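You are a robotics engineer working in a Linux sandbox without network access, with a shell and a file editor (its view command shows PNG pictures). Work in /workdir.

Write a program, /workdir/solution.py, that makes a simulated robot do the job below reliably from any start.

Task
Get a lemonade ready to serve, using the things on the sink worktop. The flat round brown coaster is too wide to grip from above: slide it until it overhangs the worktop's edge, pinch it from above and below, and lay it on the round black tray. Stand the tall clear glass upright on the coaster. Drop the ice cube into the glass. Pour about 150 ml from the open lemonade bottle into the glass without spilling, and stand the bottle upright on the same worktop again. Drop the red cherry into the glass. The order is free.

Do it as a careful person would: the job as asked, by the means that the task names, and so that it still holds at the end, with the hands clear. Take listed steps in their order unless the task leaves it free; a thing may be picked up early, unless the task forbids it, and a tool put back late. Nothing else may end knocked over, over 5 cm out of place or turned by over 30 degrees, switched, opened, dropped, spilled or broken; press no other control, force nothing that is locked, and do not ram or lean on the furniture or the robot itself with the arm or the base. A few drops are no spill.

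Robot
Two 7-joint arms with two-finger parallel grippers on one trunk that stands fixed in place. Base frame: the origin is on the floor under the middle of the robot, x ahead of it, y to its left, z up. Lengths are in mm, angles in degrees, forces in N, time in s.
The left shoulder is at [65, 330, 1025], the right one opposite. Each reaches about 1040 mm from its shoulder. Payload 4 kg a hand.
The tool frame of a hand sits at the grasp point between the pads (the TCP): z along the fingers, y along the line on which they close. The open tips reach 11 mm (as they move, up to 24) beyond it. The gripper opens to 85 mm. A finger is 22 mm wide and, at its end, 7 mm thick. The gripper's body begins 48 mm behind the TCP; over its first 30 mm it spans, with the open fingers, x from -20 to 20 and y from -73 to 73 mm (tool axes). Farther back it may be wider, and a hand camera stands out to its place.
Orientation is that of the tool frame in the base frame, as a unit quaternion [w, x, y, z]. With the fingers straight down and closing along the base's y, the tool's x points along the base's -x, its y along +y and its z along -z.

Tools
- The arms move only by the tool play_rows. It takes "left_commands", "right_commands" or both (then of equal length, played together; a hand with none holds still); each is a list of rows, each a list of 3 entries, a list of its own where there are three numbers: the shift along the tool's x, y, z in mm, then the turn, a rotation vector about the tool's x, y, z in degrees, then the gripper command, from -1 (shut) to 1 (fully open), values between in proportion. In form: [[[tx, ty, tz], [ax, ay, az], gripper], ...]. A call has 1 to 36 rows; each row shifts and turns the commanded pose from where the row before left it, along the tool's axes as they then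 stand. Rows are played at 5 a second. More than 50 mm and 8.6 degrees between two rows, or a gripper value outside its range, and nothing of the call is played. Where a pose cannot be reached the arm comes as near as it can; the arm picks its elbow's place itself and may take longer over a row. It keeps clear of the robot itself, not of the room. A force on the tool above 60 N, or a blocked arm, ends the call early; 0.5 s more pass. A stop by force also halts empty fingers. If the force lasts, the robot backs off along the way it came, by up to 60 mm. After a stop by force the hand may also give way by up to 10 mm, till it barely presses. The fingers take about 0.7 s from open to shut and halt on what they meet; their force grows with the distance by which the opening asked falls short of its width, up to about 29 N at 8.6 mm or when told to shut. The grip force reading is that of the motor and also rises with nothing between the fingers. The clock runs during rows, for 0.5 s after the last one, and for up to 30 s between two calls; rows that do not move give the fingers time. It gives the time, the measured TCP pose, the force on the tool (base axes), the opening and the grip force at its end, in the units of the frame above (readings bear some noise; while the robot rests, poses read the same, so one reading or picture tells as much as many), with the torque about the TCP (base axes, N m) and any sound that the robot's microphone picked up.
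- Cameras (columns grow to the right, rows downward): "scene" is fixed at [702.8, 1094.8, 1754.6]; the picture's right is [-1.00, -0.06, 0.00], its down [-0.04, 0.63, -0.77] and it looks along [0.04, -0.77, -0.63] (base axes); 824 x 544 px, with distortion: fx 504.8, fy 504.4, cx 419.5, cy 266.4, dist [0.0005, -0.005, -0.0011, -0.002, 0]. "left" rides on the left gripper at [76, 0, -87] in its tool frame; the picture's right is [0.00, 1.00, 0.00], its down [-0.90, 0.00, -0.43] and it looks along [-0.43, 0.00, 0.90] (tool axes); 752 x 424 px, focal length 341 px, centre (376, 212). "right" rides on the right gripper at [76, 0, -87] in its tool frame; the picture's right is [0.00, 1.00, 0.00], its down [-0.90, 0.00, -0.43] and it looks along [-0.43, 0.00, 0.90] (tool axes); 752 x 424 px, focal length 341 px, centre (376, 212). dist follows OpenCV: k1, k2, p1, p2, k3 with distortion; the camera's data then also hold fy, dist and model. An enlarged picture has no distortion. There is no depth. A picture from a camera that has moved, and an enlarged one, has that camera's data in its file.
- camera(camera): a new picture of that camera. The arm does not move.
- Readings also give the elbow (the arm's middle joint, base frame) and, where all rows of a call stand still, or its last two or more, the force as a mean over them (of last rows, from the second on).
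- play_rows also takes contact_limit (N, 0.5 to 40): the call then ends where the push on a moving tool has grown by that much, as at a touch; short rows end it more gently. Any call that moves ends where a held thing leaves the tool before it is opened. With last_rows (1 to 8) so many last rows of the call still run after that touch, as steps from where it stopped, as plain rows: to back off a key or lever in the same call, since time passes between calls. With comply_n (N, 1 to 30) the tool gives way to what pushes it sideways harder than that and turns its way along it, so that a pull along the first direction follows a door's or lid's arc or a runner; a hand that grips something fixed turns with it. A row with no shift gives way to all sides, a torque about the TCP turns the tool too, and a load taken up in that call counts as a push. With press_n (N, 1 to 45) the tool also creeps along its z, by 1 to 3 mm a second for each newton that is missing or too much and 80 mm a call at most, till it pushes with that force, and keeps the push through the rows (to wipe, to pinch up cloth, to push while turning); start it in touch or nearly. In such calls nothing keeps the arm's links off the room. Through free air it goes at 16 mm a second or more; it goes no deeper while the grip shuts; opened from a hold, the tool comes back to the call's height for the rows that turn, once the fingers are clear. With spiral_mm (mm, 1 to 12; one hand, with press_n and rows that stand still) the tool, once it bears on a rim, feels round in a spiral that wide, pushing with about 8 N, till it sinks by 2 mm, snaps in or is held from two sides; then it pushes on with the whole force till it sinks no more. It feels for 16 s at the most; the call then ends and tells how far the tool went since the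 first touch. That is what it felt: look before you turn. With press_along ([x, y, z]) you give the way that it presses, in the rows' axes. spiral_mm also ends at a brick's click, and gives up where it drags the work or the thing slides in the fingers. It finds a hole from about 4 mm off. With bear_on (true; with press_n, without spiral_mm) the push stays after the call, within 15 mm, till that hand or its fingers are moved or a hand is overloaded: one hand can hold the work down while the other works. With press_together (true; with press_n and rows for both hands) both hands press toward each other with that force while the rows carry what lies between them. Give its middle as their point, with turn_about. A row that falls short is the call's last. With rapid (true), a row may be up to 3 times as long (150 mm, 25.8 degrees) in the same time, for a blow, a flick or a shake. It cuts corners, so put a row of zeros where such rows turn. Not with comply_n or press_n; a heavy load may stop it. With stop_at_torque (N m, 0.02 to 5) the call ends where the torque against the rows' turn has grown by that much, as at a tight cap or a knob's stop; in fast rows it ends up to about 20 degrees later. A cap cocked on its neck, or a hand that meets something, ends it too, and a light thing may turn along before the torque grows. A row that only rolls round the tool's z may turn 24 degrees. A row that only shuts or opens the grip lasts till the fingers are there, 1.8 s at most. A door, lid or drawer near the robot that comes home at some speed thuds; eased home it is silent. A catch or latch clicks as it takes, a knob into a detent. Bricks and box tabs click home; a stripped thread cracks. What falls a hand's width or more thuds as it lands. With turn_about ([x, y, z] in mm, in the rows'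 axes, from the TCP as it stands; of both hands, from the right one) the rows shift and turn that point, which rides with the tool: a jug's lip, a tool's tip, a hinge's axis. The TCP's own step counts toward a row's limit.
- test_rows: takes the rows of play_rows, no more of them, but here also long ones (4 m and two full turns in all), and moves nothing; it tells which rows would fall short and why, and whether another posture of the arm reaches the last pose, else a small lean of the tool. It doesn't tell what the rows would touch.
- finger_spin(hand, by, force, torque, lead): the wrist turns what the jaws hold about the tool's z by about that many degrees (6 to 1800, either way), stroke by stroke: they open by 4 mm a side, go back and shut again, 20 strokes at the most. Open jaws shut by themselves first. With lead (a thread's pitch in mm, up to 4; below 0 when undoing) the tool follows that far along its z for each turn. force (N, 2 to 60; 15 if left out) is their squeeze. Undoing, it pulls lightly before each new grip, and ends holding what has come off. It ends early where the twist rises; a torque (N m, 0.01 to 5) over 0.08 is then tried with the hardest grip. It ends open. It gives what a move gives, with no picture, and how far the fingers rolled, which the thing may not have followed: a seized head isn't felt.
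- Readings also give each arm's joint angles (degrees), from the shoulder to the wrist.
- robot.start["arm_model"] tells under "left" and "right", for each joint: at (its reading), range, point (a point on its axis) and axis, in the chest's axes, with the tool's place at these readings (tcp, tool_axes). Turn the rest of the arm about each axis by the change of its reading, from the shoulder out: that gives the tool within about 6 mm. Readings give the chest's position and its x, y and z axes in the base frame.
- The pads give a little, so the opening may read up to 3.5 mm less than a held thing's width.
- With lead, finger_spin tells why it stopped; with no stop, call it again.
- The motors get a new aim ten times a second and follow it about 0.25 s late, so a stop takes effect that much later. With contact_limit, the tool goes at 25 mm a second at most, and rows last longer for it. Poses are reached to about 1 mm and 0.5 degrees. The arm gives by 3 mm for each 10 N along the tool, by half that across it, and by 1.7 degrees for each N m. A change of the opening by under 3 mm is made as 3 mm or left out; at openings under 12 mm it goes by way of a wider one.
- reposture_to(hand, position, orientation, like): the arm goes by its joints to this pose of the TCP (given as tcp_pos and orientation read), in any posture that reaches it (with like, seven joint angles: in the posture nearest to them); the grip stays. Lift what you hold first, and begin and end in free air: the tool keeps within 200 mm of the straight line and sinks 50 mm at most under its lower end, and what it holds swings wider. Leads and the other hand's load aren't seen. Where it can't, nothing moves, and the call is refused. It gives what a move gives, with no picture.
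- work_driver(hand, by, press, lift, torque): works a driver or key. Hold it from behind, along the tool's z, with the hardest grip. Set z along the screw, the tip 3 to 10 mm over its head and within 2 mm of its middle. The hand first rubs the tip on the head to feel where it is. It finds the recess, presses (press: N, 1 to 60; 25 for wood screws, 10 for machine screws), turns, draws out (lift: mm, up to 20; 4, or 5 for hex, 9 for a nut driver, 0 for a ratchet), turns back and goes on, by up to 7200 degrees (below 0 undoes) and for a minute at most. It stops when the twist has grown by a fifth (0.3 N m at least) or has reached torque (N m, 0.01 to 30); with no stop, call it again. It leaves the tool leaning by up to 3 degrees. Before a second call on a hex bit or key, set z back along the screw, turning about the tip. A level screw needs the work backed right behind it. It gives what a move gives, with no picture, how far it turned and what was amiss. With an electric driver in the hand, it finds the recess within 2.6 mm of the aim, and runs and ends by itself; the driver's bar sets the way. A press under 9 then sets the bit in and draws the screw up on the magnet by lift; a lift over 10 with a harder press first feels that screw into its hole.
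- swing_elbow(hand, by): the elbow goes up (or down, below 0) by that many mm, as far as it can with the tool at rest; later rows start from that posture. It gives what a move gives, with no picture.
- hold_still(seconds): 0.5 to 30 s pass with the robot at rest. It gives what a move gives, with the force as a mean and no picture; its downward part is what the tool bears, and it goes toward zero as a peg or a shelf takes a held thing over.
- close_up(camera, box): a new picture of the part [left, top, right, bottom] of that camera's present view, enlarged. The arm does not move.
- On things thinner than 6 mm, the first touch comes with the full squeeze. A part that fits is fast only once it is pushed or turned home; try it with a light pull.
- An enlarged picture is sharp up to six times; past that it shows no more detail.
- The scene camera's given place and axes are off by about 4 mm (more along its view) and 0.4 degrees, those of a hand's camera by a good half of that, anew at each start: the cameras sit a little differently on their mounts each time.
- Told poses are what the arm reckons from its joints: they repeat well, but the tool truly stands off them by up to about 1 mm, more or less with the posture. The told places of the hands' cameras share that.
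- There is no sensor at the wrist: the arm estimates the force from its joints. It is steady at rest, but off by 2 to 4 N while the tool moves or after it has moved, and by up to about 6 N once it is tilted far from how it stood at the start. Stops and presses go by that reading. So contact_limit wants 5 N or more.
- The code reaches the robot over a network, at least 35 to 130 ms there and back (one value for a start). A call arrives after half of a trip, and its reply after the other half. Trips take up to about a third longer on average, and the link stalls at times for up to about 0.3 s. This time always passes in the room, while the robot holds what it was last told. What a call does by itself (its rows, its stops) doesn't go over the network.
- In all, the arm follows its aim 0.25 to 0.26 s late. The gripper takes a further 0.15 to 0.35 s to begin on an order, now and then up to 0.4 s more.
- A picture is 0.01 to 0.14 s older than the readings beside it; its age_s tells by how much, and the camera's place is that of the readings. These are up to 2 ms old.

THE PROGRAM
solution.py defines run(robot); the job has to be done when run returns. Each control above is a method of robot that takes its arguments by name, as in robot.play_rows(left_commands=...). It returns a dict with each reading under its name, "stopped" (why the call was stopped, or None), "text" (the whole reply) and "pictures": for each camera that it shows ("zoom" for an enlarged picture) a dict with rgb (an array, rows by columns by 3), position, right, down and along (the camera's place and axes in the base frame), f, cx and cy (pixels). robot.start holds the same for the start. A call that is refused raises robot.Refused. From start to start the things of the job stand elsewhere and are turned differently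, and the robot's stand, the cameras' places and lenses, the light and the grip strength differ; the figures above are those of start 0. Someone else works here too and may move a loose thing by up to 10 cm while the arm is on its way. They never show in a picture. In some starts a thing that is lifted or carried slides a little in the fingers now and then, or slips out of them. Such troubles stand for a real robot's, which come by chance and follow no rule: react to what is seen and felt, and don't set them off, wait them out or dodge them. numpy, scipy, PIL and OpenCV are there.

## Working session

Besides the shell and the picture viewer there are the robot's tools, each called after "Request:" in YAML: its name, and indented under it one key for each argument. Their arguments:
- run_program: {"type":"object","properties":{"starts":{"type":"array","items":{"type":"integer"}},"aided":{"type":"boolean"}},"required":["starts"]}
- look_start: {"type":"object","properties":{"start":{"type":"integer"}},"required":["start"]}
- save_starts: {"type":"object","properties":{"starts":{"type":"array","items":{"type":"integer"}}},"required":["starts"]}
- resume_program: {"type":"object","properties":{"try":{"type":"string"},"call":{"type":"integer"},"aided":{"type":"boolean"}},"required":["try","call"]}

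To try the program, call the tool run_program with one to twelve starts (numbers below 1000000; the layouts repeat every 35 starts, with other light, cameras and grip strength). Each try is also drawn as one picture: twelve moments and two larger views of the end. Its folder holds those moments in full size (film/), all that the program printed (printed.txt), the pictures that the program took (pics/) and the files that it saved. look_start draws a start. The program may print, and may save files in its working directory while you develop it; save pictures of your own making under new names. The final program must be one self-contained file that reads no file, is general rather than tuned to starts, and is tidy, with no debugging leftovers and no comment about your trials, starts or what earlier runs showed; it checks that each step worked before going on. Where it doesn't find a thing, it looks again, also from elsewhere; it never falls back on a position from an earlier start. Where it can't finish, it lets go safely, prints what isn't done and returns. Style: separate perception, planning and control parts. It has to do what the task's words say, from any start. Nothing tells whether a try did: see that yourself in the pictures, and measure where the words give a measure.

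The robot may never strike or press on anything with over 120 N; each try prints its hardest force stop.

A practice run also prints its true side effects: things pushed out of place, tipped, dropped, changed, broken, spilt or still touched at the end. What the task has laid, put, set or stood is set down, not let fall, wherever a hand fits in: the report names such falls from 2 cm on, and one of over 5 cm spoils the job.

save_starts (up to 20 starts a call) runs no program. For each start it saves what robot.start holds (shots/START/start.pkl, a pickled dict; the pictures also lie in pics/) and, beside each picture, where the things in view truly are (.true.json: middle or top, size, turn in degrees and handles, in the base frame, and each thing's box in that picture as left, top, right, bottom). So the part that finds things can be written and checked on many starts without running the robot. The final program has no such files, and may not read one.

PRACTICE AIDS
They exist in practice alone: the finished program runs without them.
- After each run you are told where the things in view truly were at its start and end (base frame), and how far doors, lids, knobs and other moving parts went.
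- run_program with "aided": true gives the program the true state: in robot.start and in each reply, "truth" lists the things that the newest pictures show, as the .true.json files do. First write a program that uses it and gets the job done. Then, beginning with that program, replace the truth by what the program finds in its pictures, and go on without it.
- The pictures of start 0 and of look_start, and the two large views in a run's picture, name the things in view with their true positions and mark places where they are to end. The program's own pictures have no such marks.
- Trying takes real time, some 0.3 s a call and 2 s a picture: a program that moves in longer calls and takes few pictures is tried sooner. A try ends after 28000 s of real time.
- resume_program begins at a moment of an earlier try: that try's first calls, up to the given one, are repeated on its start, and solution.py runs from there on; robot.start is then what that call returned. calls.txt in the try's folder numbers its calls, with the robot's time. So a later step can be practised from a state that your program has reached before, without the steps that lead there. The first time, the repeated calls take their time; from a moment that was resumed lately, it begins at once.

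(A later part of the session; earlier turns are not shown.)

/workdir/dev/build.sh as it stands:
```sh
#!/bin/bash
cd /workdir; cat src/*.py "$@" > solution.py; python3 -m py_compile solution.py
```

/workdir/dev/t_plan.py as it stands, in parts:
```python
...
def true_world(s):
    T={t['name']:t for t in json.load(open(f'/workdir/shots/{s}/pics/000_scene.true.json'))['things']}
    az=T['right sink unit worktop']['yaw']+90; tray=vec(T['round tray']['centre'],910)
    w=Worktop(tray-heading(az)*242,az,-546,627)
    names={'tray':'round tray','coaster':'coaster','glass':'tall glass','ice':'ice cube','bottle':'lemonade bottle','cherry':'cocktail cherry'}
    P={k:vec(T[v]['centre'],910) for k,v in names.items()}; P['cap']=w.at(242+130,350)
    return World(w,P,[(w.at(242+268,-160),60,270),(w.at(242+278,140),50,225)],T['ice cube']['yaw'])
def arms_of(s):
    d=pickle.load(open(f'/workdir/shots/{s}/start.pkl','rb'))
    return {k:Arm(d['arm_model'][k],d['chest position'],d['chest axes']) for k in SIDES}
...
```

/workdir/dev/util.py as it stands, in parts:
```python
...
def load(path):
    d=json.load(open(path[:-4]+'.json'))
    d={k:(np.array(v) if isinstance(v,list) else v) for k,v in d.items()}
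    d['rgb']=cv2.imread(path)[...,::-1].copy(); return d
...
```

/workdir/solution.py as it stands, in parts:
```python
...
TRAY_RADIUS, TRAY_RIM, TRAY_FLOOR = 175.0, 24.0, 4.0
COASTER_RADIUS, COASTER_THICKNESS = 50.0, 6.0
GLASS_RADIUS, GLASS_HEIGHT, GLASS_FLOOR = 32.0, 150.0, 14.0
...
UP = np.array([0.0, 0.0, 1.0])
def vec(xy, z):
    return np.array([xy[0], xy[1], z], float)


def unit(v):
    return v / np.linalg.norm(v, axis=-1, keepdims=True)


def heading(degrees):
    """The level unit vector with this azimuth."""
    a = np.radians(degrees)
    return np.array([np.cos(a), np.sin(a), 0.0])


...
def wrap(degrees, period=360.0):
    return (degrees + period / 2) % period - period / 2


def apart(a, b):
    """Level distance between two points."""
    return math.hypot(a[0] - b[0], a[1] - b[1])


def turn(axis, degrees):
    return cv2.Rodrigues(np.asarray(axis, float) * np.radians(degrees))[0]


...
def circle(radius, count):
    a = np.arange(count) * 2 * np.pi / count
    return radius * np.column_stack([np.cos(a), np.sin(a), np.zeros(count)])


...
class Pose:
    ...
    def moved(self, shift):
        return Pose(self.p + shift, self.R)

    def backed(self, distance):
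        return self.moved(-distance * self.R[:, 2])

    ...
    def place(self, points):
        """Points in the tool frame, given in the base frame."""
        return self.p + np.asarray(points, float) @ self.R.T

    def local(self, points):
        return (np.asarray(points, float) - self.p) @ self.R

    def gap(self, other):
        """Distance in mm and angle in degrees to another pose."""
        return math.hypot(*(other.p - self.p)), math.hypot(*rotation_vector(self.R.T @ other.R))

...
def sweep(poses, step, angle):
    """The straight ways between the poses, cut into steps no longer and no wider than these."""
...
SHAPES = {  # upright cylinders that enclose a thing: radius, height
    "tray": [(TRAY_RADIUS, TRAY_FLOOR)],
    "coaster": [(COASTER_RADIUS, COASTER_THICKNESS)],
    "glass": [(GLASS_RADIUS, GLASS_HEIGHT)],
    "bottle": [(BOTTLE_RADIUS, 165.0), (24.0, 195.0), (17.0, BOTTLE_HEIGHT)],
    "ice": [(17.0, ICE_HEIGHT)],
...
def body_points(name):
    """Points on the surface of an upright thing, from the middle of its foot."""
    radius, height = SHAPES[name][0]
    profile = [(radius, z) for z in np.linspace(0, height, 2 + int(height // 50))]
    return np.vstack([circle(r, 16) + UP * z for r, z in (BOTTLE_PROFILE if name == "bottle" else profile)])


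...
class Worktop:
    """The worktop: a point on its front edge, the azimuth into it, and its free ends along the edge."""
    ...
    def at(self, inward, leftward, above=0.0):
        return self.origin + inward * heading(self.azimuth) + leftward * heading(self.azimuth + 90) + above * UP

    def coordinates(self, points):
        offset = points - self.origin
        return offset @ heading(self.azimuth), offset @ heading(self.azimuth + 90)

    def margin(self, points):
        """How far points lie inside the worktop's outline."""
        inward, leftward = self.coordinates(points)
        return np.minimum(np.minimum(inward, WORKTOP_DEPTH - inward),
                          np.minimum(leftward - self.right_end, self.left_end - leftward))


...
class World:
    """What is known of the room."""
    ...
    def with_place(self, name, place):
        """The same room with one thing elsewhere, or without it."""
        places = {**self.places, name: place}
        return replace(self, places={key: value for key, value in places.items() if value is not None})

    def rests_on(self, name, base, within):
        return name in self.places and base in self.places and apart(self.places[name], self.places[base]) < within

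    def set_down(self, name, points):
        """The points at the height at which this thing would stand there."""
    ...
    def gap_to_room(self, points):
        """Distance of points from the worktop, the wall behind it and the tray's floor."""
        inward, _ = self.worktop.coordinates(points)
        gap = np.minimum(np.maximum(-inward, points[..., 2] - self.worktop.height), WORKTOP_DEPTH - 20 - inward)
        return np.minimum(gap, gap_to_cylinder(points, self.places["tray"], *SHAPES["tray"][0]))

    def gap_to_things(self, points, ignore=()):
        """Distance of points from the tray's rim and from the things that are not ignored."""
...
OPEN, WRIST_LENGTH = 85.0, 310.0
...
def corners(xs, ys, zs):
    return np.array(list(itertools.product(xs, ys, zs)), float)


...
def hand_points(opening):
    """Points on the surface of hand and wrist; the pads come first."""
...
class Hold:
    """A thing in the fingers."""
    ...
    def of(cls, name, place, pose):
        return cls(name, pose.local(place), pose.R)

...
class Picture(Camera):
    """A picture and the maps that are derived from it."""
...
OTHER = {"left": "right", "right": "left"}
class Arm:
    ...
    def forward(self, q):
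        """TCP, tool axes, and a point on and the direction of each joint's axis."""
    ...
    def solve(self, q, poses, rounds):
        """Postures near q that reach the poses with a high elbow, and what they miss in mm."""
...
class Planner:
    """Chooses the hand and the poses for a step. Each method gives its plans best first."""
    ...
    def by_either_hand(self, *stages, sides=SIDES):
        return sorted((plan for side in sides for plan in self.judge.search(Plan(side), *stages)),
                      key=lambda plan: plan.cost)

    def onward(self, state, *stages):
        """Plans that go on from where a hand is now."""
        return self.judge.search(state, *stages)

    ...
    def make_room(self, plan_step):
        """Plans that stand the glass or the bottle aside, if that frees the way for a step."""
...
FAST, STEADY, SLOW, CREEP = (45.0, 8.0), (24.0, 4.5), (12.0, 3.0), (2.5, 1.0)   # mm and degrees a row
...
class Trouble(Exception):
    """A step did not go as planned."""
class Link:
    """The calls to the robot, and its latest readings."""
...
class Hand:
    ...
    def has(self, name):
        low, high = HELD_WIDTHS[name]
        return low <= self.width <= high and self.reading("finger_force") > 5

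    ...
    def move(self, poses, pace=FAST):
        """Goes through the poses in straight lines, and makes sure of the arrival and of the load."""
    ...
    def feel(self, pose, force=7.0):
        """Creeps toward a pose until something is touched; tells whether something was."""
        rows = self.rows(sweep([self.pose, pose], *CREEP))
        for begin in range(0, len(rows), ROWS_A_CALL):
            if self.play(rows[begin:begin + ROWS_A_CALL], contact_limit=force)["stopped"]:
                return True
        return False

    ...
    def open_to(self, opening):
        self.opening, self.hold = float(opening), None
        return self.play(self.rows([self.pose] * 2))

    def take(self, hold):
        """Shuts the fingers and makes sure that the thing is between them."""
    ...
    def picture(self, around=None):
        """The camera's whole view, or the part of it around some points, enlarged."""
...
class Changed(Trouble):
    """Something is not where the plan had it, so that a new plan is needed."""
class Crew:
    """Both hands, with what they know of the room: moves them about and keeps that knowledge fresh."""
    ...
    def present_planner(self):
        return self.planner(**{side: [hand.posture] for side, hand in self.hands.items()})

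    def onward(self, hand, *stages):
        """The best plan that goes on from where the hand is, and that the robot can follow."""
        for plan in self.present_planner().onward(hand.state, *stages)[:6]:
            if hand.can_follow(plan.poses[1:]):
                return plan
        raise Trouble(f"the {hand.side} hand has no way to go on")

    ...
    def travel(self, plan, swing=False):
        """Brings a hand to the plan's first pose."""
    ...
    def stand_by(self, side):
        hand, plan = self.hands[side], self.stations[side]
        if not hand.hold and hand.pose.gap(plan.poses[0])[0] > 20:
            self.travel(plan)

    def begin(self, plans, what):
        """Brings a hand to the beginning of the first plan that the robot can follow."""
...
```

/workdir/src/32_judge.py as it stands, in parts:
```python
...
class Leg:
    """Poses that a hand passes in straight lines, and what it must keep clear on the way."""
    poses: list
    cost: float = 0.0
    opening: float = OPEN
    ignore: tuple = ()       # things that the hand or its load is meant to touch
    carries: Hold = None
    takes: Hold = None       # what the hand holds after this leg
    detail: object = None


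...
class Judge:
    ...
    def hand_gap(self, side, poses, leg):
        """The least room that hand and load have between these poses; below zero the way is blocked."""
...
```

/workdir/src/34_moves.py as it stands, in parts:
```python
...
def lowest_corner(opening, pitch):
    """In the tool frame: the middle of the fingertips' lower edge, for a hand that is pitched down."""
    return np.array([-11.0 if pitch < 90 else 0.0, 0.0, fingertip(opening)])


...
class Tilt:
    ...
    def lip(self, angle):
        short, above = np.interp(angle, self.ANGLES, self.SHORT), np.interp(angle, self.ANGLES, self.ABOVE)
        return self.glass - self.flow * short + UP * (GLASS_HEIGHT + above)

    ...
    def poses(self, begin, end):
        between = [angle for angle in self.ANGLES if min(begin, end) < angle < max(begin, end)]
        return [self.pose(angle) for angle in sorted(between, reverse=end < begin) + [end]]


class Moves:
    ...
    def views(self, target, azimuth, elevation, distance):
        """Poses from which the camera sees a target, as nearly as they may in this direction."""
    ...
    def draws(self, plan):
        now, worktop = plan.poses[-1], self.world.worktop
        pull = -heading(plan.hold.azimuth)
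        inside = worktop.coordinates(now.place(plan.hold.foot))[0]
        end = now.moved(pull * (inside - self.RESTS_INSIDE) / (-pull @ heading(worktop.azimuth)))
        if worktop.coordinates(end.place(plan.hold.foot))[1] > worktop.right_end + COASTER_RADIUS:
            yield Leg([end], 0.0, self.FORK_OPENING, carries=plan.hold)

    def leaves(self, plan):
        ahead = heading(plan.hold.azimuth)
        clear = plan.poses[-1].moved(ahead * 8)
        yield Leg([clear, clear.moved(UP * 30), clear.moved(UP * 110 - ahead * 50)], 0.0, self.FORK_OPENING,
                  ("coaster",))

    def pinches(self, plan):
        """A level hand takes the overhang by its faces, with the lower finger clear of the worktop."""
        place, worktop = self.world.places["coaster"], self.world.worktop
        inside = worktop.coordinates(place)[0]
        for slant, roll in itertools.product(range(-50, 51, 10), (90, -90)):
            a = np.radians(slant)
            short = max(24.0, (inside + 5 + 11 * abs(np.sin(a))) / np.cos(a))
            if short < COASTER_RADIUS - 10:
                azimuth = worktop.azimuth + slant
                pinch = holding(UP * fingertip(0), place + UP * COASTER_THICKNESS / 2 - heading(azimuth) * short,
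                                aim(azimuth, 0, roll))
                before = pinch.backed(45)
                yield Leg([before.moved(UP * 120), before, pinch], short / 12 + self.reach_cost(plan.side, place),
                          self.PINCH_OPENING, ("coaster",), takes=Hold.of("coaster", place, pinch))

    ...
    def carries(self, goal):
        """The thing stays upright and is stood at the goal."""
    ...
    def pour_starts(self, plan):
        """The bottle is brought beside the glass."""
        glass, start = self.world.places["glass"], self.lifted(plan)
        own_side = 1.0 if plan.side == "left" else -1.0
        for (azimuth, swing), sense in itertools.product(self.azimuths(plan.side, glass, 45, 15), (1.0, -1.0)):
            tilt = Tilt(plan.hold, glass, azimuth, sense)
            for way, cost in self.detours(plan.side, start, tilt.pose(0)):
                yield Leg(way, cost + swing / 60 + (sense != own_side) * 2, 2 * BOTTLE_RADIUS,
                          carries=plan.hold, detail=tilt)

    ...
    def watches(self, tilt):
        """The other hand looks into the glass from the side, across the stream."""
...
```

```bash
cd /workdir; export OMP_NUM_THREADS=1 OPENBLAS_NUM_THREADS=1; (python3 dev/t_plan.py $(seq 0 17) > /tmp/p1.txt &  python3 dev/t_plan.py $(seq 18 34) > /tmp/p2.txt; wait); cat /tmp/p1.txt /tmp/p2.txt
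```

```text
0 push r8.0(0,50>0) pinch r5.6(29,0>28) glass r2.4(5,10>28) ice l3.2(-66,50>-21) ch r2.6(19,50>28) pour l4.2(20,12>-10) watch r3.4(38,0>38) 5s
1 push r7.8(0,75>0) pinch l6.4(-30,0>-22) glass r2.4(-31,10>29) ice l2.8(-10,50>-22) ch r2.8(41,50>29) pour l4.2(-27,0>-22) watch r3.6(7,0>7) 10s
2 push r8.4(0,50>0) pinch l5.9(-20,0>-20) glass r2.3(-1,10>26) ice l3.2(19,50>-20) ch r2.9(18,50>26) pour l4.5(10,12>-8) watch r2.9(29,0>29) 11s
3 push r7.0(0,75>0) pinch r5.7(29,0>22) glass r2.7(1,25>22) ice l3.0(-42,50>-29) ch r2.7(51,50>22) pour l4.3(3,12>-18) watch r3.8(0,0>0) 6s
4 push r7.5(-45,75>-45) pinch r6.4(-25,0>28) glass r5.1(-56,25>3) ice r2.8(-43,50>-16) ch r2.9(-32,90>-16) pour l4.7(-31,0>-58) watch r3.9(21,0>21) 7s
5 push r6.8(0,75>0) pinch l5.4(-10,0>-22) glass r2.5(-13,10>29) ice l4.1(6,50>-22) ch r2.8(41,50>29) pour l3.9(-32,0>-22) watch r3.6(7,0>7) 5s
6 push l6.8(0,75>0) pinch l5.2(9,0>1) glass r2.6(14,10>45) ice l3.2(39,50>1) ch l2.8(22,50>1) pour l3.9(22,0>1) watch r2.9(51,0>51) 6s
7 push r7.2(0,75>0) pinch r5.4(-29,0>26) glass r2.4(-31,10>26) ice l4.2(-62,50>-40) ch r2.9(18,50>26) pour l4.2(40,0>-5) watch r2.9(44,0>44) 5s
8 push r7.0(0,75>0) pinch r5.3(-29,0>29) glass r2.6(1,10>29) ice l4.0(19,50>-23) ch r2.8(41,50>29) pour l3.8(-33,0>-23) watch r3.6(6,0>6) 6s
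9 push r7.7(0,59>0) pinch l5.7(-19,0>-21) glass r2.4(-16,10>28) ice l2.8(-6,50>-21) ch r2.6(19,50>28) pour l4.2(0,12>-10) watch r3.4(38,0>38) 6s
10 push NONE room r2.6(-12,25>-8) glass r2.6(-12,25>26) ice l2.9(6,50>-26) ch r2.7(56,50>26) pour l4.3(10,0>-26) watch r3.6(3,0>3) 7s
11 push r7.8(0,59>0) pinch r5.4(29,0>23) glass r2.4(5,10>23) ice l4.0(-1,50>-23) ch r2.7(14,50>23) pour l3.8(-15,0>-23) watch r3.0(26,0>26) 6s
12 push r7.4(0,75>0) pinch r6.2(29,0>37) glass r3.2(-12,10>22) ice l2.8(11,50>-29) ch r2.7(51,50>22) pour l4.4(-20,0>-29) watch r3.8(0,0>0) 7s
13 push r6.6(0,75>0) pinch l5.4(-10,0>-15) glass r2.6(6,10>36) ice l2.9(36,50>-15) ch r2.6(30,50>36) pour l3.9(-9,0>-15) watch r3.2(24,0>24) 6s
14 push r8.1(0,59>0) pinch l5.7(-19,0>-14) glass r2.6(7,10>34) ice l3.6(74,50>-14) ch l2.9(-13,50>-14) pour l4.0(-20,0>-14) watch r2.9(35,0>35) 6s
15 push r7.3(0,75>0) pinch l5.7(-20,0>-26) glass r2.6(-7,10>26) ice r6.0(95,39>26) ch r2.7(56,50>26) pour l3.9(50,0>-26) watch r3.6(3,0>3) 11s
16 push r7.1(0,75>0) pinch l5.7(-20,0>-22) glass r2.5(-2,10>29) ice l3.0(-35,50>-22) ch r2.8(41,50>29) pour l4.4(16,20>-4) watch r3.6(7,0>7) 5s
17 push NONE room r2.6(-19,39>-4) glass r2.6(-19,39>22) ice l2.8(-41,50>-29) ch r2.7(51,50>22) pour l4.3(8,12>-18) watch r3.8(0,0>0) 8s
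18 push r8.4(0,59>0) pinch l6.1(-30,0>-19) glass r2.4(4,10>33) ice l3.1(36,50>-19) ch r2.6(6,50>33) pour l4.2(1,12>-7) watch r3.6(10,0>10) 7s
19 push r7.8(0,75>0) pinch r6.2(29,0>28) glass l2.5(-38,10>-21) ice l3.0(31,50>-21) ch r2.6(19,50>28) pour l4.3(13,12>-10) watch r3.4(38,0>38) 6s
20 push r6.5(0,75>0) pinch r4.9(-19,0>41) glass r2.6(13,10>41) ice l2.8(-15,50>-6) ch l2.6(-7,50>-6) pour l4.1(0,0>-6) watch r2.9(43,0>43) 14s
21 push r7.0(0,75>0) pinch l5.6(-20,0>-22) glass r2.4(-14,10>29) ice l3.2(-71,50>-22) ch r2.8(41,50>29) pour l4.4(15,20>-4) watch r3.6(7,0>7) 5s
22 push r6.7(0,75>0) pinch r5.1(19,0>20) glass r2.4(2,10>20) ice l3.1(17,39>-26) ch r2.5(9,50>20) pour l4.5(-7,12>-15) watch r3.2(33,0>33) 5s
23 push r8.4(0,59>0) pinch l6.1(-30,0>-26) glass r3.4(2,10>26) ice l3.6(48,50>-26) ch r2.8(56,50>26) pour l4.0(-18,0>-26) watch r3.6(3,0>3) 13s
24 push r7.2(0,59>0) pinch r4.9(-19,0>36) glass r2.6(1,25>36) ice l6.3(-37,39>-15) ch r2.6(30,50>36) pour l4.3(3,12>-3) watch r3.2(24,0>24) 5s
25 push r7.3(0,75>0) pinch l5.8(-20,0>-17) glass r2.4(4,10>31) ice l3.2(-75,50>-17) ch r2.7(24,50>31) pour l4.0(-16,0>-17) watch r3.0(32,0>32) 4s
26 push r8.1(-45,75>-45) pinch r6.6(-5,0>11) glass r3.5(-64,25>1) ice r3.4(12,50>-18) ch r2.5(25,50>-18) pour l4.7(-41,0>-58) watch r3.9(21,0>21) 46s
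27 push r7.9(0,75>0) pinch l5.5(-20,0>-15) glass r2.4(30,10>36) ice l4.1(13,50>-15) ch r2.6(30,50>36) pour l3.8(-4,0>-15) watch r3.2(24,0>24) 5s
28 push r8.4(0,75>0) pinch r6.5(29,0>24) glass r2.5(-26,10>24) ice l4.4(-30,50>-24) ch r2.6(-4,50>24) pour l4.1(-46,0>-9) watch r2.9(40,0>40) 6s
29 push r7.0(0,75>0) pinch l5.6(-20,0>-19) glass r2.3(5,10>33) ice l4.8(96,82>-19) ch r2.6(6,50>33) pour l3.9(53,0>-4) watch r3.2(45,0>45) 5s
30 push r7.9(0,59>0) pinch l5.6(-20,0>-26) glass r2.8(-9,39>26) ice l3.3(-90,50>-26) ch r2.7(56,50>26) pour l4.4(-28,0>-26) watch r3.6(3,0>3) 5s
31 push r7.3(0,75>0) pinch l6.1(-30,0>-22) glass r2.5(0,10>29) ice l4.6(66,50>-22) ch r2.8(41,50>29) pour l4.3(28,12>-11) watch r3.6(7,0>7) 4s
32 push r7.0(0,75>0) pinch l5.6(-20,0>-22) glass r2.6(-56,10>29) ice l2.9(-31,50>-22) ch r2.8(41,50>29) pour l4.2(16,12>-11) watch r3.6(7,0>7) 4s
33 push r8.0(0,75>0) pinch r6.6(29,0>29) glass r2.3(5,10>29) ice l5.0(2,50>-22) ch r2.8(41,50>29) pour l3.9(-23,0>-22) watch r3.6(7,0>7) 5s
34 push r7.3(0,59>0) pinch r4.9(-19,0>36) glass r2.5(-10,10>36) ice l4.1(35,50>-15) ch r2.6(30,50>36) pour l3.8(-29,0>-15) watch r3.2(24,0>24) 5s
```

```bash
cd /workdir
python3 - <<'EOF'
s=open('src/34_moves.py').read()
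s=s.replace('''        if worktop.coordinates(end.place(plan.hold.foot))[1] > worktop.right_end + COASTER_RADIUS:
            yield Leg([end], 0.0, self.FORK_OPENING, carries=plan.hold)
''','''        from_corner = worktop.coordinates(end.place(plan.hold.foot))[1] - worktop.right_end
        if from_corner > 28:
            yield Leg([end], max(0.0, 75 - from_corner) / 30, self.FORK_OPENING, carries=plan.hold)
''')
s=s.replace('''self.PINCH_OPENING, ("coaster",), takes=Hold.of("coaster", place, pinch))''','''self.PINCH_OPENING, ("coaster",), takes=Hold.of("coaster", place, pinch), looks=1)''')
open('src/34_moves.py','w').write(s)
s=open('src/32_judge.py').read()
s=s.replace("    detail: object = None\n","    looks: int = 2           # how many of the first poses are for looking at the thing to be taken\n    tilt: object = None\n")
open('src/32_judge.py','w').write(s)
s=open('src/34_moves.py').read()
s=s.replace("detail=tilt","tilt=tilt").replace(".detail",".tilt")
open('src/34_moves.py','w').write(s)
EOF
sed -i 's/\.detail/.tilt/' dev/t_plan.py
cat > src/52_look.py <<'EOF'

    # ---- looking ----

    def view(self, sides, target, azimuth, elevation, distance):
        """Brings a camera to see a target; gives its hand."""
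        planner = self.present_planner()
        plans = planner.by_either_hand(planner.moves.views(target, azimuth, elevation, distance), sides=sides)
        if not plans:
            raise Trouble("no camera can be brought there")
        self.travel(plans[0])
        return self.hands[plans[0].side]

    def survey(self):
        """Finds the worktop and everything on it."""
        self.world = first_sight(Picture(self.link.call("camera", camera="scene")["pictures"]["scene"]))
        worktop, pictures = self.world.worktop, []
        for side, leftward in (("left", 380), ("right", -380)):
            self.stand_by(OTHER[side])
            zone = worktop.at(230, leftward)
            for slant in (-30, 0, 30):
                hand = self.view([side], zone, worktop.azimuth + slant * np.sign(-leftward), 47, 570)
                pictures += [hand.picture(), hand.picture(zone + circle(240, 12) + UP * 50)]
        self.world = find_all(self.world, pictures)

    def look_for(self, name, hand):
        """Finds a thing again near its last place."""
        around = self.world.places[name] + body_points(name) * [1.6, 1.6, 1.15]
        self.world = find_again(self.world, name, [hand.picture(), hand.picture(around)])
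EOF
cat > src/54_steps.py <<'EOF'


class Job(Crew):
    """The steps of the job."""

    def __init__(self, robot):
        super().__init__(robot)
        self.poured = 0.0

    def holder(self, name):
        return next((hand for hand in self.hands.values() if hand.hold and hand.hold.name == name), None)

    def plans_for(self, plan_step):
        """Plans for a step; the glass or the bottle is first stood aside if it is in the way."""
        plans = plan_step(self.planner())
        aside = [] if plans else self.planner().make_room(plan_step)
        if aside:
            hold, down = aside[0].hold, aside[0].legs[1].poses[-1]
            self.stand(self.take_upright(hold.name, aside), down.place(hold.foot))
            raise Changed(f"the {hold.name} was in the way")
        return plans

    def approach(self, name, plans):
        """Brings a hand near a thing, looking at it on the way; gives the hand and the rest of its leg."""
        plan, planned = self.begin(plans, f"take the {name}"), self.world
        hand, leg, shift = self.hands[plan.side], plan.legs[0], np.zeros(3)
        for pose in leg.poses[:leg.looks]:
            hand.move([pose.moved(shift)], STEADY)
            self.look_for(name, hand)
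            shift = self.world.places[name] - planned.places[name]
            turned = abs(wrap(self.world.ice_yaw - planned.ice_yaw, 90)) if name == "ice" else 0.0
            room = self.present_planner().judge.hand_gap(hand.side, [p.moved(shift) for p in leg.poses], leg)
            if np.linalg.norm(shift) > 15 or turned > 10 or room < -3:
                raise Changed(f"the {name} or something near it is not where it was")
        return hand, replace(leg, poses=[pose.moved(shift) for pose in leg.poses[leg.looks:]])

    # ---- the coaster ----

    def draw_coaster_to_edge(self):
        hand, leg = self.approach("coaster", self.plans_for(Planner.push))
        *down, start = leg.poses
        hand.move(down + [start.moved(UP * 8)], SLOW)
        touched = hand.feel(start.moved(-UP * 6), 6.0)
        rise = hand.pose.p[2] - start.p[2]
        if not touched or rise > 2.0:
            raise Trouble("the fingertips did not come down on the worktop")
        hand.move([start.moved(UP * (rise + 1.8))], CREEP)
        moves = self.planner().moves
        drawn = next(moves.draws(replace(hand.state, hold=leg.takes)), None)
        if drawn is None:
            raise Changed("the coaster would come too near the worktop's corner")
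        hand.move(drawn.poses, SLOW)
        self.world = self.world.with_place("coaster", self.world.set_down("coaster", hand.pose.place(leg.takes.foot)))
        hand.move(next(moves.leaves(replace(hand.state, hold=leg.takes))).poses, STEADY)
        self.look_for("coaster", hand)

    def pinch_coaster(self):
        plans = self.planner().pinch()
        if not plans:
            self.draw_coaster_to_edge()
            plans = self.planner().pinch()
        hand, leg = self.approach("coaster", plans)
        before, pinch = leg.poses
        hand.move([before, pinch.backed(16)], STEADY)
        if hand.feel(pinch):
            hand.move([hand.pose.backed(8)], SLOW)
        hand.take(Hold.of("coaster", self.world.places["coaster"], hand.pose))
        return hand

    def lay_coaster(self):
        hand = self.holder("coaster") or self.pinch_coaster()
        moves, tray = self.planner().moves, self.world.places["tray"]
        carry, lowering = self.onward(hand, moves.lays, moves.lowerings).legs
        hand.move(carry.poses[:-1], STEADY)
        self.look_for("tray", hand)
        if apart(tray, self.world.places["tray"]) > 8:
            raise Changed("the tray is not where it was")
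        hand.move(carry.poses[-1:], SLOW)
        self.world = self.world.with_place("coaster", tray + UP * TRAY_FLOOR)
        hand.open_to(lowering.opening)
        hand.move(lowering.poses[:-1], (5.0, 1.0))
        hand.move(lowering.poses[-1:], STEADY)
        self.look_for("coaster", hand)

    # ---- glass and bottle ----

    def take_upright(self, name, plans):
        hand, leg = self.approach(name, plans)
        hand.move(leg.poses, SLOW)
        hand.take(leg.takes)
        return hand

    def stand(self, hand, goal, base=None):
        """Stands the held thing at a place, or on a base that is looked at once more before."""
        name, moves = hand.hold.name, self.planner().moves
        carry, release = self.onward(hand, moves.carries(goal), moves.releases).legs
        hand.move(carry.poses[:-1], STEADY)
        shift = np.zeros(3)
        if base:
            self.look_for(base, hand)
            shift = vec(self.world.places[base] - goal, 0.0)
            if np.linalg.norm(shift) > 15:
                raise Changed(f"the {base} is not where it was")
        down = carry.poses[-1].moved(shift)
        hand.move([down.moved(UP * 25)], SLOW)
        if not hand.feel(down.moved(-UP * 12)):
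            raise Trouble(f"the {name} met nothing to stand on")
        self.world = self.world.with_place(name, goal + shift)
        hand.open_to(OPEN)
        hand.move([pose.moved(hand.pose.p - carry.poses[-1].p) for pose in release.poses], STEADY)
        self.look_for(name, hand)

    def stand_glass(self):
        goal = self.world.places["coaster"] + UP * COASTER_THICKNESS
        hand = self.holder("glass") or self.take_upright("glass", self.plans_for(lambda p: p.shift("glass", goal)))
        self.stand(hand, self.world.places["coaster"] + UP * COASTER_THICKNESS, "coaster")

    # ---- ice and cherry ----

    def take_small(self, name):
        hand, leg = self.approach(name, self.plans_for(lambda planner: planner.drop(name)))
        above, grasp = leg.poses
        hand.move([above], STEADY)
        if hand.feel(grasp):
            if hand.pose.gap(grasp)[0] > 6:
                raise Trouble(f"a finger came down on the {name}")
            hand.move([hand.pose.moved(UP * 3)], CREEP)
        hand.take(leg.takes)
        return hand

    def drop(self, name):
        hand = self.holder(name) or self.take_small(name)
        glass = self.world.places["glass"]
        *way, over = self.onward(hand, self.planner().moves.drops).legs[0].poses
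        hand.move(way, STEADY)
        self.look_for("glass", hand)
        shift = self.world.places["glass"] - glass
        if np.linalg.norm(shift) > 15:
            raise Changed("the glass is not where it was")
        hand.move([over.moved(shift)], SLOW)
        self.world = self.world.with_place(name, self.world.places["glass"] + UP * GLASS_FLOOR)
        hand.open_to(hand.width + 18)
        hand.move(way[-1:], STEADY)
        self.look_for(name, hand)
EOF
cat > src/56_pour.py <<'EOF'

    # ---- the lemonade ----

    def post_watcher(self, plan):
        """Brings the other hand to where it sees the pour that is planned."""
        planner = self.planner(**{plan.side: plan.postures})
        plans = planner.by_either_hand(planner.moves.watches(plan.legs[-1].tilt), sides=[OTHER[plan.side]])
        if not plans:
            raise Trouble("the other hand has no place from which to watch the glass")
        self.travel(plans[0])
        return self.hands[plans[0].side]

    def pour(self):
        hand = self.holder("bottle") or self.take_upright("bottle", self.plans_for(Planner.pour))
        planner = self.planner()
        plans = planner.onward(hand.state, planner.moves.pour_starts, planner.moves.pours)
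        if not plans:
            raise Trouble("the bottle cannot be tipped over the glass")
        watcher = self.post_watcher(plans[0])
        self.look_for("glass", watcher)
        moves = self.planner().moves
        carry, _ = self.onward(hand, moves.pour_starts, moves.pours).legs
        hand.move(carry.poses, STEADY)
        self.run_pour(hand, watcher, carry.tilt)

    def stand_bottle(self):
        self.stand(self.holder("bottle"), self.world.places["bottle"])

    # ---- the whole job ----

    def steps(self):
        """What is to be done, how to tell that it is, and how to do it."""
        return [("lay the coaster on the tray", lambda: self.lies("coaster", "tray", 110), self.lay_coaster),
                ("stand the glass on the coaster", lambda: self.lies("glass", "coaster", 14), self.stand_glass),
                ("drop the ice into the glass", lambda: self.lies("ice", "glass", 27), lambda: self.drop("ice")),
                ("drop the cherry into the glass", lambda: self.lies("cherry", "glass", 27),
                 lambda: self.drop("cherry")),
                ("pour the lemonade", lambda: self.poured > 135, self.pour),
                ("stand the bottle on the worktop", lambda: not self.holder("bottle"), self.stand_bottle)]

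    def lies(self, name, base, within):
        return not self.holder(name) and self.world.rests_on(name, base, within)

    def recover(self):
        for hand in self.hands.values():
            if hand.hold and not hand.has(hand.hold.name):
                name = hand.hold.name
                hand.open_to(OPEN)
                self.look_for(name, hand)

    def work(self):
        self.survey()
        for what, is_done, do in self.steps():
            for _ in range(5):
                if is_done():
                    break
                try:
                    do()
                except Trouble as trouble:
                    print(f"While trying to {what}: {trouble}.")
                    self.recover()
            if not is_done():
                print("Not done:", what)
                return
EOF
cat > dev/aid.py <<'EOF'


# ---------------- dev tail: truth-based perception, logging, dataset ----------------
import pickle, time, traceback
NAMES={'tray':'round tray','coaster':'coaster','glass':'tall glass','ice':'ice cube','bottle':'lemonade bottle','cherry':'cocktail cherry','cap':'lid','spray':'spray bottle','soap':'washing-up liquid','top':'right sink unit worktop'}
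TRUE={};LOG=[];T0=time.time();CUR={'tag':'survey'};JOB=[None]
def note_truth(reply):
    for t in reply.get('truth',[]):
        for k,v in NAMES.items():
            if t['name']==v:
                if k!='top' and k in TRUE and np.linalg.norm(np.array(t['centre'])-TRUE[k]['centre'])>2 and not (JOB[0] and JOB[0].holder(k)):
                    print('      truth: %s %s -> %s tilt %s'%(k,TRUE[k]['centre'],t['centre'],t['tilt']))
                TRUE[k]=t
def true_foot(k):
    t=TRUE[k]; return vec(t['centre'],t['foot_top_z'][0] if k!='coaster' else t['centre'][2]-3)
_call=Link.call
def call(self,tool,**kw):
    t=time.time()
    try: r=_call(self,tool,**kw)
    except Trouble as e:
        print('   REFUSED',tool,e); raise
    note_truth(r); dt=time.time()-t
    if tool in('play_rows','reposture_to','hold_still'):
        side='left' if ('left_commands' in kw or kw.get('hand')=='left') else 'right';k=side+'_'
        rows=kw.get(k+'commands',[])
        extra=[l for l in r['text'].split('\n') if not l.startswith(('left_','right_','chest','clock','stops so far')) and 'joints allow' not in l]
        print(f"{time.time()-T0:5.0f}r {dt:4.1f} {r['clock']:6.1f} {side[0]} {tool[:4]}{len(rows):3d}",[round(x) for x in r[k+'tcp_pos']],'F',[round(x) for x in r[k+'wrist_force']],'w',r[k+'gripper_width'],round(r[k+'finger_force']),'q',[round(x) for x in r[k+'joint angles']],(r['stopped'] or '')[:110],str(extra or '')[:150])
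    elif tool=='test_rows':
        if 'fall short' in r['text']: print('   test_rows:',r['text'][:300])
    else:
        p=next(iter(r['pictures'].values()))
        LOG.append(dict(tag=CUR['tag'],tool=tool,camera=kw['camera'],position=np.array(p['position']),f=p['f'],cx=p['cx'],truth={k:dict(v) for k,v in TRUE.items()},shown=[t['name'] for t in r.get('truth',[])],
            hands={s:(h.pose.p,h.pose.R,h.width,h.hold.name if h.hold else None,h.posture) for s,h in JOB[0].hands.items()},real=dt))
        print(f"{time.time()-T0:5.0f}r {dt:4.1f}        pic {len(LOG)-1} {tool} {kw['camera']} {CUR['tag']}")
    return r
Link.call=call
def first_sight(picture):
    az=TRUE['top']['yaw']+90; tray=true_foot('tray'); w=Worktop(vec(tray,910)-heading(az)*242,az,-546,627)
    return World(w,{'tray':tray},[(w.at(320,v),340,240) for v in range(-600,601,200)])
def find_all(world,pictures):
    w=world.worktop
    return World(w,{k:true_foot(k) for k in SHAPES if k in TRUE},[(true_foot(k),r,h) for k,r,h in(('spray',60,270),('soap',50,225)) if k in TRUE],TRUE['ice']['yaw'])
def find_again(world,name,pictures):
    P=dict(world.places)
    for k in P:
        if not JOB[0].holder(k): P[k]=true_foot(k)
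    return replace(world,places=P,ice_yaw=TRUE['ice']['yaw'])
_look=Crew.look_for
def look_for(self,name,hand):
    CUR['tag']=traceback.extract_stack()[-2].name+':'+name; _look(self,name,hand)
Crew.look_for=look_for
def run_pour(self,hand,watcher,tilt):
    CUR['tag']='lip'
    hand.move(tilt.poses(0,45),STEADY); watcher.picture(); watcher.picture(tilt.lip(45)+corners((-40,40),(-40,40),(-70,30)))
    hand.move(tilt.poses(45,0),STEADY); self.poured=150
Job.run_pour=run_pour
def run(robot):
    note_truth(robot.start)
    JOB[0]=job=Job(robot)
    try: job.work()
    except Exception: traceback.print_exc(file=__import__('sys').stdout)
    pickle.dump(LOG,open('log.pkl','wb'))
EOF
cat > dev/mock.py <<'EOF'
"""Kinematic stand-in for the robot, for checking the program's logic offline."""
import sys,os,time,pickle,json; sys.path.insert(0,'/workdir'); sys.path.insert(0,'/workdir/dev')
import solution as S
from solution import np,Pose,Rotation,UP,vec,heading,turn,apart
from t_plan import true_world,arms_of
NAMES={'tray':'round tray','coaster':'coaster','glass':'tall glass','ice':'ice cube','bottle':'lemonade bottle','cherry':'cocktail cherry','cap':'lid'}
H={'tray':24,'coaster':6,'glass':150,'ice':24,'bottle':233,'cherry':19,'cap':16};WID={'coaster':6,'glass':62,'ice':26,'bottle':58,'cherry':20}
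class Mock:
    class Refused(Exception): pass
    def __init__(s,n,seed=None):
        s.d=pickle.load(open(f'/workdir/shots/{n%35}/start.pkl','rb'));s.W=true_world(n%35);s.arms=arms_of(n%35);s.clock=0
        s.q={k:np.array(s.d[k+'_joint angles']) for k in S.SIDES};s.w={k:85. for k in S.SIDES};s.held={k:None for k in S.SIDES}
        s.P={k:s.fk(k) for k in S.SIDES};s.rng=np.random.default_rng(n);s.move=n>=35;s.moved=set();s.hits=[]
        s.start={**s.d,**s.reply()};s.start['pictures']=s.d['pictures']
    def fk(s,k):
        p,R,_,_=s.arms[k].forward(s.q[k][None]);return Pose(p[0],R[0])
    def truth(s):
        w=s.W.worktop
        T=[dict(name=NAMES[k],centre=list((p+UP*H[k]/2).round()),foot_top_z=[round(p[2]),0],yaw=s.W.ice_yaw,tilt=0) for k,p in s.W.places.items()]
        T+=[dict(name=n,centre=list(c[0]),foot_top_z=[910,0],tilt=0) for n,c in zip(('spray bottle','washing-up liquid'),s.W.clutter)]
        return T+[dict(name='right sink unit worktop',yaw=w.azimuth-90)]
    def reply(s,stopped=None,text=''):
        r=dict(stopped=stopped,text=text,clock=s.clock,truth=s.truth())
        for k in S.SIDES:
            x,y,z,w=Rotation.from_matrix(s.P[k].R).as_quat()
            r.update({k+'_tcp_pos':s.P[k].p,k+'_orientation':[w,x,y,z],k+'_joint angles':s.q[k],k+'_gripper_width':round(s.w[k],1),k+'_finger_force':28 if s.held[k] else 0,k+'_wrist_force':[0,0,0]})
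        return r
    def camera(s,camera): return dict(pictures={camera:s.d['pictures'][camera]},truth=s.truth())
    def close_up(s,camera,box): return dict(pictures={'zoom':s.d['pictures'][camera]},truth=s.truth())
    def hold_still(s,seconds): s.clock+=seconds; return s.reply()
    def reposture_to(s,hand,position,orientation,like):
        s.q[hand]=np.array(like);s.P[hand]=s.fk(hand);s.clock+=6;return s.reply()
    def test_rows(s,**kw):
        k='left' if 'left_commands' in kw else 'right';P,q=s.P[k],s.q[k][None]
        for t,a,g in kw[k+'_commands']:
            N=Pose(P.place(t),P.R@turn(a,1))
            for x in S.sweep([P,N],50,9)[1:]: q,m=s.arms[k].solve(q,[x],6)
            if m[0]>4: return dict(text='would fall short')
            P=N
        return dict(text='every row is in reach')
    def play_rows(s,contact_limit=None,**kw):
        k='left' if 'left_commands' in kw else 'right';rows=kw[k+'_commands'];assert 1<=len(rows)<=36;s.clock+=.5
        for t,a,g in rows:
            assert np.linalg.norm(t)<=50 and np.linalg.norm(a)<=8.6 and -1<=g<=1
            N=Pose(s.P[k].place(t),s.P[k].R@turn(a,1));q,m=s.arms[k].solve(s.q[k][None],[N],6);s.clock+=.2
            if m[0]>8: print('MOCK: out of reach',m)
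            s.q[k]=q[0];old,s.P[k]=s.P[k],N;P=s.W.places;want=(g+1)*42.5
            if s.held[k]:
                n,loc=s.held[k]
                if want>WID[n]: s.held[k]=None;s.w[k]=want;P[n]=s.W.set_down(n,P[n])
                else:
                    P[n]=N.place(loc)
                    if contact_limit and P[n][2]<s.W.set_down(n,P[n])[2]: return s.reply('touch')
            else:
                s.w[k]=want
                if want<1:
                    for n in WID:
                        l=N.local(P[n]+UP*(min(H[n]/2,N.p[2]-P[n][2]) if H[n]<100 else N.p[2]-P[n][2]))
                        if np.abs(l[:2]).max()<12 and -15<l[2]<(70 if n=='coaster' else 28): s.held[k]=(n,N.local(P[n]));s.w[k]=WID[n]
                pts=N.place(S.hand_points(round(s.w[k])))
                if contact_limit and s.W.gap_to_room(pts).min()<0: return s.reply('touch')
                tip=N.place(S.lowest_corner(s.w[k],75))
                if tip[2]<915 and abs(s.w[k]-55)<1 and apart(tip,P['coaster'])<43: P['coaster']=vec(tip+S.unit(vec(P['coaster']-tip,0))*43,910)
                for n in WID:
                    if s.move and n not in s.moved and apart(N.p,P[n])<220 and N.p[2]<1120 and P[n][2]==910:
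                        s.moved.add(n)
                        for _ in range(50):
                            c=P[n]+heading(s.rng.uniform(0,360))*s.rng.uniform(30,100);r=S.SHAPES[n][0][0]
                            if s.W.worktop.margin(c)>r+12 and s.W.gap_to_things(c,(n,))>r+10 and apart(c,P['tray'])>180+r and apart(c,N.p)>120: P[n]=c;break
            pts=N.place(S.hand_points(round(s.w[k])))
            g=min(s.W.gap_to_room(pts).min(),s.W.gap_to_things(pts,('coaster','ice','cherry')+((s.held[k][0],) if s.held[k] else ())).min())
            if g<-2: s.hits.append((round(s.clock),round(g)))
        return s.reply()
if __name__=='__main__':
    os.makedirs('/tmp/mock',exist_ok=True);os.chdir('/tmp/mock')
    import io,contextlib
    for n in map(int,sys.argv[1:]):
        m=Mock(n);S.TRUE.clear();S.JOB[0]=None;t=time.time();f=io.StringIO()
        with contextlib.redirect_stdout(f): S.run(m)
        out=f.getvalue();open(f'/tmp/mock/{n}.txt','w').write(out);P=m.W.places
        ok=apart(P['coaster'],P['tray'])<30 and all(apart(P[k],P['coaster'])<15 for k in('glass','ice','cherry')) and S.JOB[0].poured>0 and not any(m.held.values())
        print(n,'OK' if ok else 'FAIL','sim %d cpu %d'%(m.clock,time.time()-t),'swings',out.count(' repo'),'hits',m.hits[:3],[l[16:] for l in out.split('\n') if l.startswith(('While','Not done','MOCK','Trace'))][:6],flush=True)
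EOF
dev/build.sh dev/aid.py; export OMP_NUM_THREADS=1 OPENBLAS_NUM_THREADS=1; python3 dev/mock.py 0; cut -c1-150 /tmp/mock/0.txt | grep -v ' pic '
```

```text
0 OK sim 167 cpu 13 swings 2 hits [] []
    0r  0.1    3.7 r play 16 [289, -658, 1270] F [0, 0, 0] w 85.0 0 q [-53, 0, 2, 68, 0, 91, 0]  ['']
    1r  0.1    8.2 l play 20 [449, 251, 1216] F [0, 0, 0] w 85.0 0 q [58, -6, 6, 107, 59, 78, -95]  ['']
    1r  0.0    9.7 l play  5 [401, 430, 1216] F [0, 0, 0] w 85.0 0 q [52, -48, 27, 120, 50, 53, -34]  ['']
    1r  0.0   11.2 l play  5 [449, 609, 1216] F [0, 0, 0] w 85.0 0 q [68, -55, 72, 81, 14, 70, 49]  ['']
    1r  0.0   14.1 l play 12 [290, 658, 1270] F [0, 0, 0] w 85.0 0 q [-18, -1, 36, 69, 1, 91, 0]  ['']
    2r  0.0   17.0 r play 12 [449, -151, 1216] F [0, 0, 0] w 85.0 0 q [-59, -20, -96, 94, 37, 66, -81]  ['']
    2r  0.0   18.5 r play  5 [401, -330, 1216] F [0, 0, 0] w 85.0 0 q [26, -35, 8, 122, 30, 40, -31]  ['']
    2r  0.0   20.0 r play  5 [449, -509, 1216] F [0, 0, 0] w 85.0 0 q [60, -46, 68, 97, 4, 58, 47]  ['']
    4r  0.0   21.5 r play  5 [569, -441, 1064] F [0, 0, 0] w 55.0 0 q [101, -12, 115, 112, -2, 25, 19]  ['']
    4r  0.0   22.8 r play  4 [629, -441, 994] F [0, 0, 0] w 55.0 0 q [124, -25, 131, 110, 33, 16, -13]  ['']
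    4r  0.0   25.3 r play 10 [699, -441, 942] F [0, 0, 0] w 55.0 0 q [129, -42, 125, 101, 73, 24, -46]  ['']
    4r  0.0   26.8 r play  6 [699, -441, 930] F [0, 0, 0] w 55.0 0 q [128, -45, 122, 102, 80, 26, -51] touch ['']
    4r  0.0   27.5 r play  1 [699, -441, 932] F [0, 0, 0] w 55.0 0 q [128, -45, 121, 102, 80, 26, -51]  ['']
      truth: coaster [np.float64(642.0), np.float64(-441.0), np.float64(913.0)] -> [np.float64(546.0), np.float64(-441.0), np.float64(913.0)] tilt 0
    4r  0.0   30.0 r play 10 [584, -441, 932] F [0, 0, 0] w 55.0 0 q [113, -36, 115, 123, 96, 20, -70]  ['']
    4r  0.0   32.3 r play  9 [542, -441, 1042] F [0, 0, 0] w 55.0 0 q [88, -28, 86, 118, 50, 29, -29]  ['']
    5r  0.0   34.0 r play  6 [542, -441, 1270] F [0, 0, 0] w 50.0 0 q [73, -16, 72, 81, 14, 64, 2]  ['']
    5r  0.0   40.0 r repo  0 [458, -492, 1270] F [0, 0, 0] w 50.0 0 q [-79, 11, -13, 112, -85, 94, 33]  ['']
    5r  0.0   41.7 r play  6 [458, -492, 1033] F [0, 0, 0] w 50.0 0 q [-70, 41, -3, 127, -82, 90, 78]  ['']
    5r  0.0   43.8 r play  8 [483, -478, 913] F [0, 0, 0] w 50.0 0 q [-64, 61, -1, 124, -87, 89, 96]  ['']
    5r  0.0   45.7 r play  7 [497, -470, 913] F [0, 0, 0] w 50.0 0 q [-60, 61, 0, 124, -90, 90, 96]  ['']
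    5r  0.0   46.4 r play  1 [497, -470, 913] F [0, 0, 0] w 6 28 q [-60, 61, 0, 124, -90, 90, 96]  ['']
    6r  0.1   53.7 r play 34 [743, 36, 1173] F [0, 0, 0] w 6 28 q [37, 32, 18, 60, -18, 39, -79]  ['']
    6r  0.1   57.4 r play 16 [743, 36, 988] F [0, 0, 0] w 6 28 q [29, 40, 2, 81, -8, 9, -83]  ['']
      truth: coaster [np.float64(780.0), np.float64(56.0), np.float64(952.0)] -> [np.float64(780.0), np.float64(56.0), np.float64(917.0)] tilt 0
    6r  0.0   58.1 r play  1 [743, 36, 988] F [0, 0, 0] w 26.0 0 q [29, 40, 2, 81, -8, 9, -83]  ['']
    6r  0.1   61.6 r play 15 [712, 19, 947] F [0, 0, 0] w 26.0 0 q [28, 39, 0, 92, -7, -1, -82]  ['']
    6r  0.0   63.1 r play  5 [677, 0, 1057] F [0, 0, 0] w 26.0 0 q [30, 26, 3, 92, -7, 12, -83]  ['']
    7r  0.0   65.8 r play 11 [640, -464, 1036] F [0, 0, 0] w 85.0 0 q [-19, 31, 16, 130, 42, -70, -20]  ['']
    7r  0.0   66.9 r play  3 [704, -457, 1025] F [0, 0, 0] w 85.0 0 q [-20, 36, 7, 120, 36, -62, -18]  ['']
    7r  0.0   69.0 r play  8 [787, -449, 1010] F [0, 0, 0] w 85.0 0 q [-19, 43, 1, 106, 32, -53, -17]  ['']
    7r  0.0   69.7 r play  1 [787, -449, 1010] F [0, 0, 0] w 62 28 q [-19, 43, 1, 106, 32, -53, -17]  ['']
    7r  0.1   75.4 r play 26 [780, 56, 1065] F [0, 0, 0] w 62 28 q [29, 42, 1, 91, 1, -33, -2]  ['']
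    7r  0.0   76.3 r play  2 [780, 56, 1045] F [0, 0, 0] w 62 28 q [29, 44, 1, 92, 1, -36, -1]  ['']
    7r  0.0   79.0 r play 15 [780, 56, 1018] F [0, 0, 0] w 62 28 q [29, 47, 1, 92, 1, -40, -1] touch ['']
    7r  0.0   79.7 r play  1 [780, 56, 1018] F [0, 0, 0] w 85.0 0 q [29, 47, 1, 92, 1, -40, -1]  ['']
    7r  0.0   81.6 r play  7 [667, -4, 1050] F [0, 0, 0] w 85.0 0 q [29, 33, 1, 117, 1, -50, -1]  ['']
    8r  0.0   85.7 r play 18 [289, -658, 1270] F [0, 0, 0] w 85.0 0 q [48, -19, 71, 70, -152, -97, 157]  ['']
    8r  0.1   89.4 l play 16 [510, 498, 1017] F [0, 0, 0] w 62.0 0 q [-44, 32, -1, 82, -37, 83, 120]  ['']
    9r  0.0   90.5 l play  3 [527, 460, 960] F [0, 0, 0] w 62.0 0 q [-40, 34, -1, 90, -40, 73, 123]  ['']
    9r  0.0   91.8 l play  4 [560, 386, 972] F [0, 0, 0] w 62.0 0 q [-30, 32, -1, 92, -43, 68, 117]  ['']
    9r  0.0   95.9 l play 18 [571, 360, 938] F [0, 0, 0] w 62.0 0 q [-26, 34, 1, 95, -47, 63, 119]  ['']
    9r  0.0   96.6 l play  1 [571, 360, 938] F [0, 0, 0] w 26 28 q [-26, 34, 1, 95, -47, 63, 119]  ['']
    9r  0.1  100.7 l play 18 [706, 84, 1125] F [0, 0, 0] w 26 28 q [29, 25, 14, 73, -11, 43, 7]  ['']
    9r  0.0  102.6 l play  7 [776, 57, 1110] F [0, 0, 0] w 26 28 q [23, 37, 5, 56, -5, 48, 3]  ['']
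      truth: ice [np.float64(780.0), np.float64(56.0), np.float64(1094.0)] -> [np.float64(780.0), np.float64(56.0), np.float64(946.0)] tilt 0
    9r  0.0  103.3 l play  1 [776, 57, 1110] F [0, 0, 0] w 44.0 0 q [23, 37, 5, 56, -5, 48, 3]  ['']
    9r  0.0  104.6 l play  4 [706, 84, 1125] F [0, 0, 0] w 44.0 0 q [23, 25, 3, 72, -2, 42, 2]  ['']
   10r  0.0  108.5 l play 17 [290, 658, 1270] F [0, 0, 0] w 85.0 0 q [-29, -1, 27, 69, 0, 91, 0]  ['']
   10r  0.0  114.5 r repo  0 [464, -183, 1270] F [0, 0, 0] w 85.0 0 q [19, -10, 0, 88, 0, 63, 1]  ['']
   10r  0.0  116.2 r play  6 [464, -183, 1015] F [0, 0, 0] w 56.0 0 q [19, -2, -1, 130, -1, 12, 2]  ['']
   10r  0.0  117.3 r play  3 [503, -169, 958] F [0, 0, 0] w 56.0 0 q [19, 10, -1, 131, -1, -1, 1]  ['']
   10r  0.0  118.6 r play  4 [579, -141, 973] F [0, 0, 0] w 56.0 0 q [20, 17, 0, 116, -1, 6, 1]  ['']
   10r  0.1  122.7 r play 18 [606, -131, 938] F [0, 0, 0] w 56.0 0 q [20, 24, 0, 114, -2, 2, 2]  ['']
   10r  0.0  123.4 r play  1 [606, -131, 938] F [0, 0, 0] w 20 28 q [20, 24, 0, 114, -2, 2, 2]  ['']
   10r  0.1  126.7 r play 14 [710, 19, 1127] F [0, 0, 0] w 20 28 q [28, 32, 1, 61, -1, 47, 1]  ['']
   10r  0.0  128.6 r play  7 [776, 54, 1112] F [0, 0, 0] w 20 28 q [29, 46, 2, 39, -2, 56, 1]  ['']
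      truth: cherry [np.float64(780.0), np.float64(56.0), np.float64(1093.0)] -> [np.float64(780.0), np.float64(56.0), np.float64(944.0)] tilt 0
   10r  0.0  129.3 r play  1 [776, 54, 1112] F [0, 0, 0] w 38.0 0 q [29, 46, 2, 39, -2, 56, 1]  ['']
   10r  0.0  130.6 r play  4 [710, 19, 1127] F [0, 0, 0] w 38.0 0 q [29, 32, 1, 61, -1, 47, 1]  ['']
   11r  0.1  134.7 r play 18 [289, -658, 1270] F [0, 0, 0] w 85.0 0 q [-25, -1, 30, 69, 0, 91, 0]  ['']
   12r  0.0  137.0 l play  9 [628, 537, 1106] F [0, 0, 0] w 85.0 0 q [-25, 17, -6, 128, -1, -43, 3]  ['']
   12r  0.0  138.1 l play  3 [688, 559, 1093] F [0, 0, 0] w 85.0 0 q [-23, 25, -3, 118, -1, -41, 2]  ['']
   12r  0.0  140.6 l play 10 [766, 587, 1010] F [0, 0, 0] w 85.0 0 q [-20, 42, 1, 106, 0, -45, -1]  ['']
   12r  0.0  141.3 l play  1 [766, 587, 1010] F [0, 0, 0] w 58 28 q [-20, 42, 1, 106, 0, -45, -1]  ['']
   13r  0.1  146.0 r play 21 [623, -72, 1064] F [0, 0, 0] w 85.0 0 q [150, -50, 126, 130, 24, -60, 29]  ['']
   13r  0.1  150.9 l play 22 [819, 159, 1066] F [0, 0, 0] w 58 28 q [5, 38, -4, 97, 22, -35, -13]  ['']
   13r  0.0  153.8 l play 12 [819, 158, 1052] F [0, 0, 0] w 58 28 q [19, 41, 8, 101, 1, -43, 39]  ['']
   13r  0.0  156.7 l play 12 [819, 159, 1066] F [0, 0, 0] w 58 28 q [2, 39, -8, 97, 20, -34, -9]  ['']
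   14r  0.1  160.8 l play 18 [766, 587, 1065] F [0, 0, 0] w 58 28 q [-17, 35, 5, 104, 2, -37, -5]  ['']
   14r  0.0  161.9 l play  3 [766, 587, 1035] F [0, 0, 0] w 58 28 q [-18, 39, 3, 105, 1, -42, -3]  ['']
   14r  0.0  164.6 l play 15 [766, 587, 1008] F [0, 0, 0] w 58 28 q [-19, 42, 1, 106, 1, -46, -1] touch ['']
   14r  0.0  165.3 l play  1 [766, 587, 1008] F [0, 0, 0] w 85.0 0 q [-19, 42, 1, 106, 1, -46, -1]  ['']
   14r  0.0  167.6 l play  9 [647, 543, 1100] F [0, 0, 0] w 85.0 0 q [-20, 20, 1, 125, 0, -43, 0]  ['']
```

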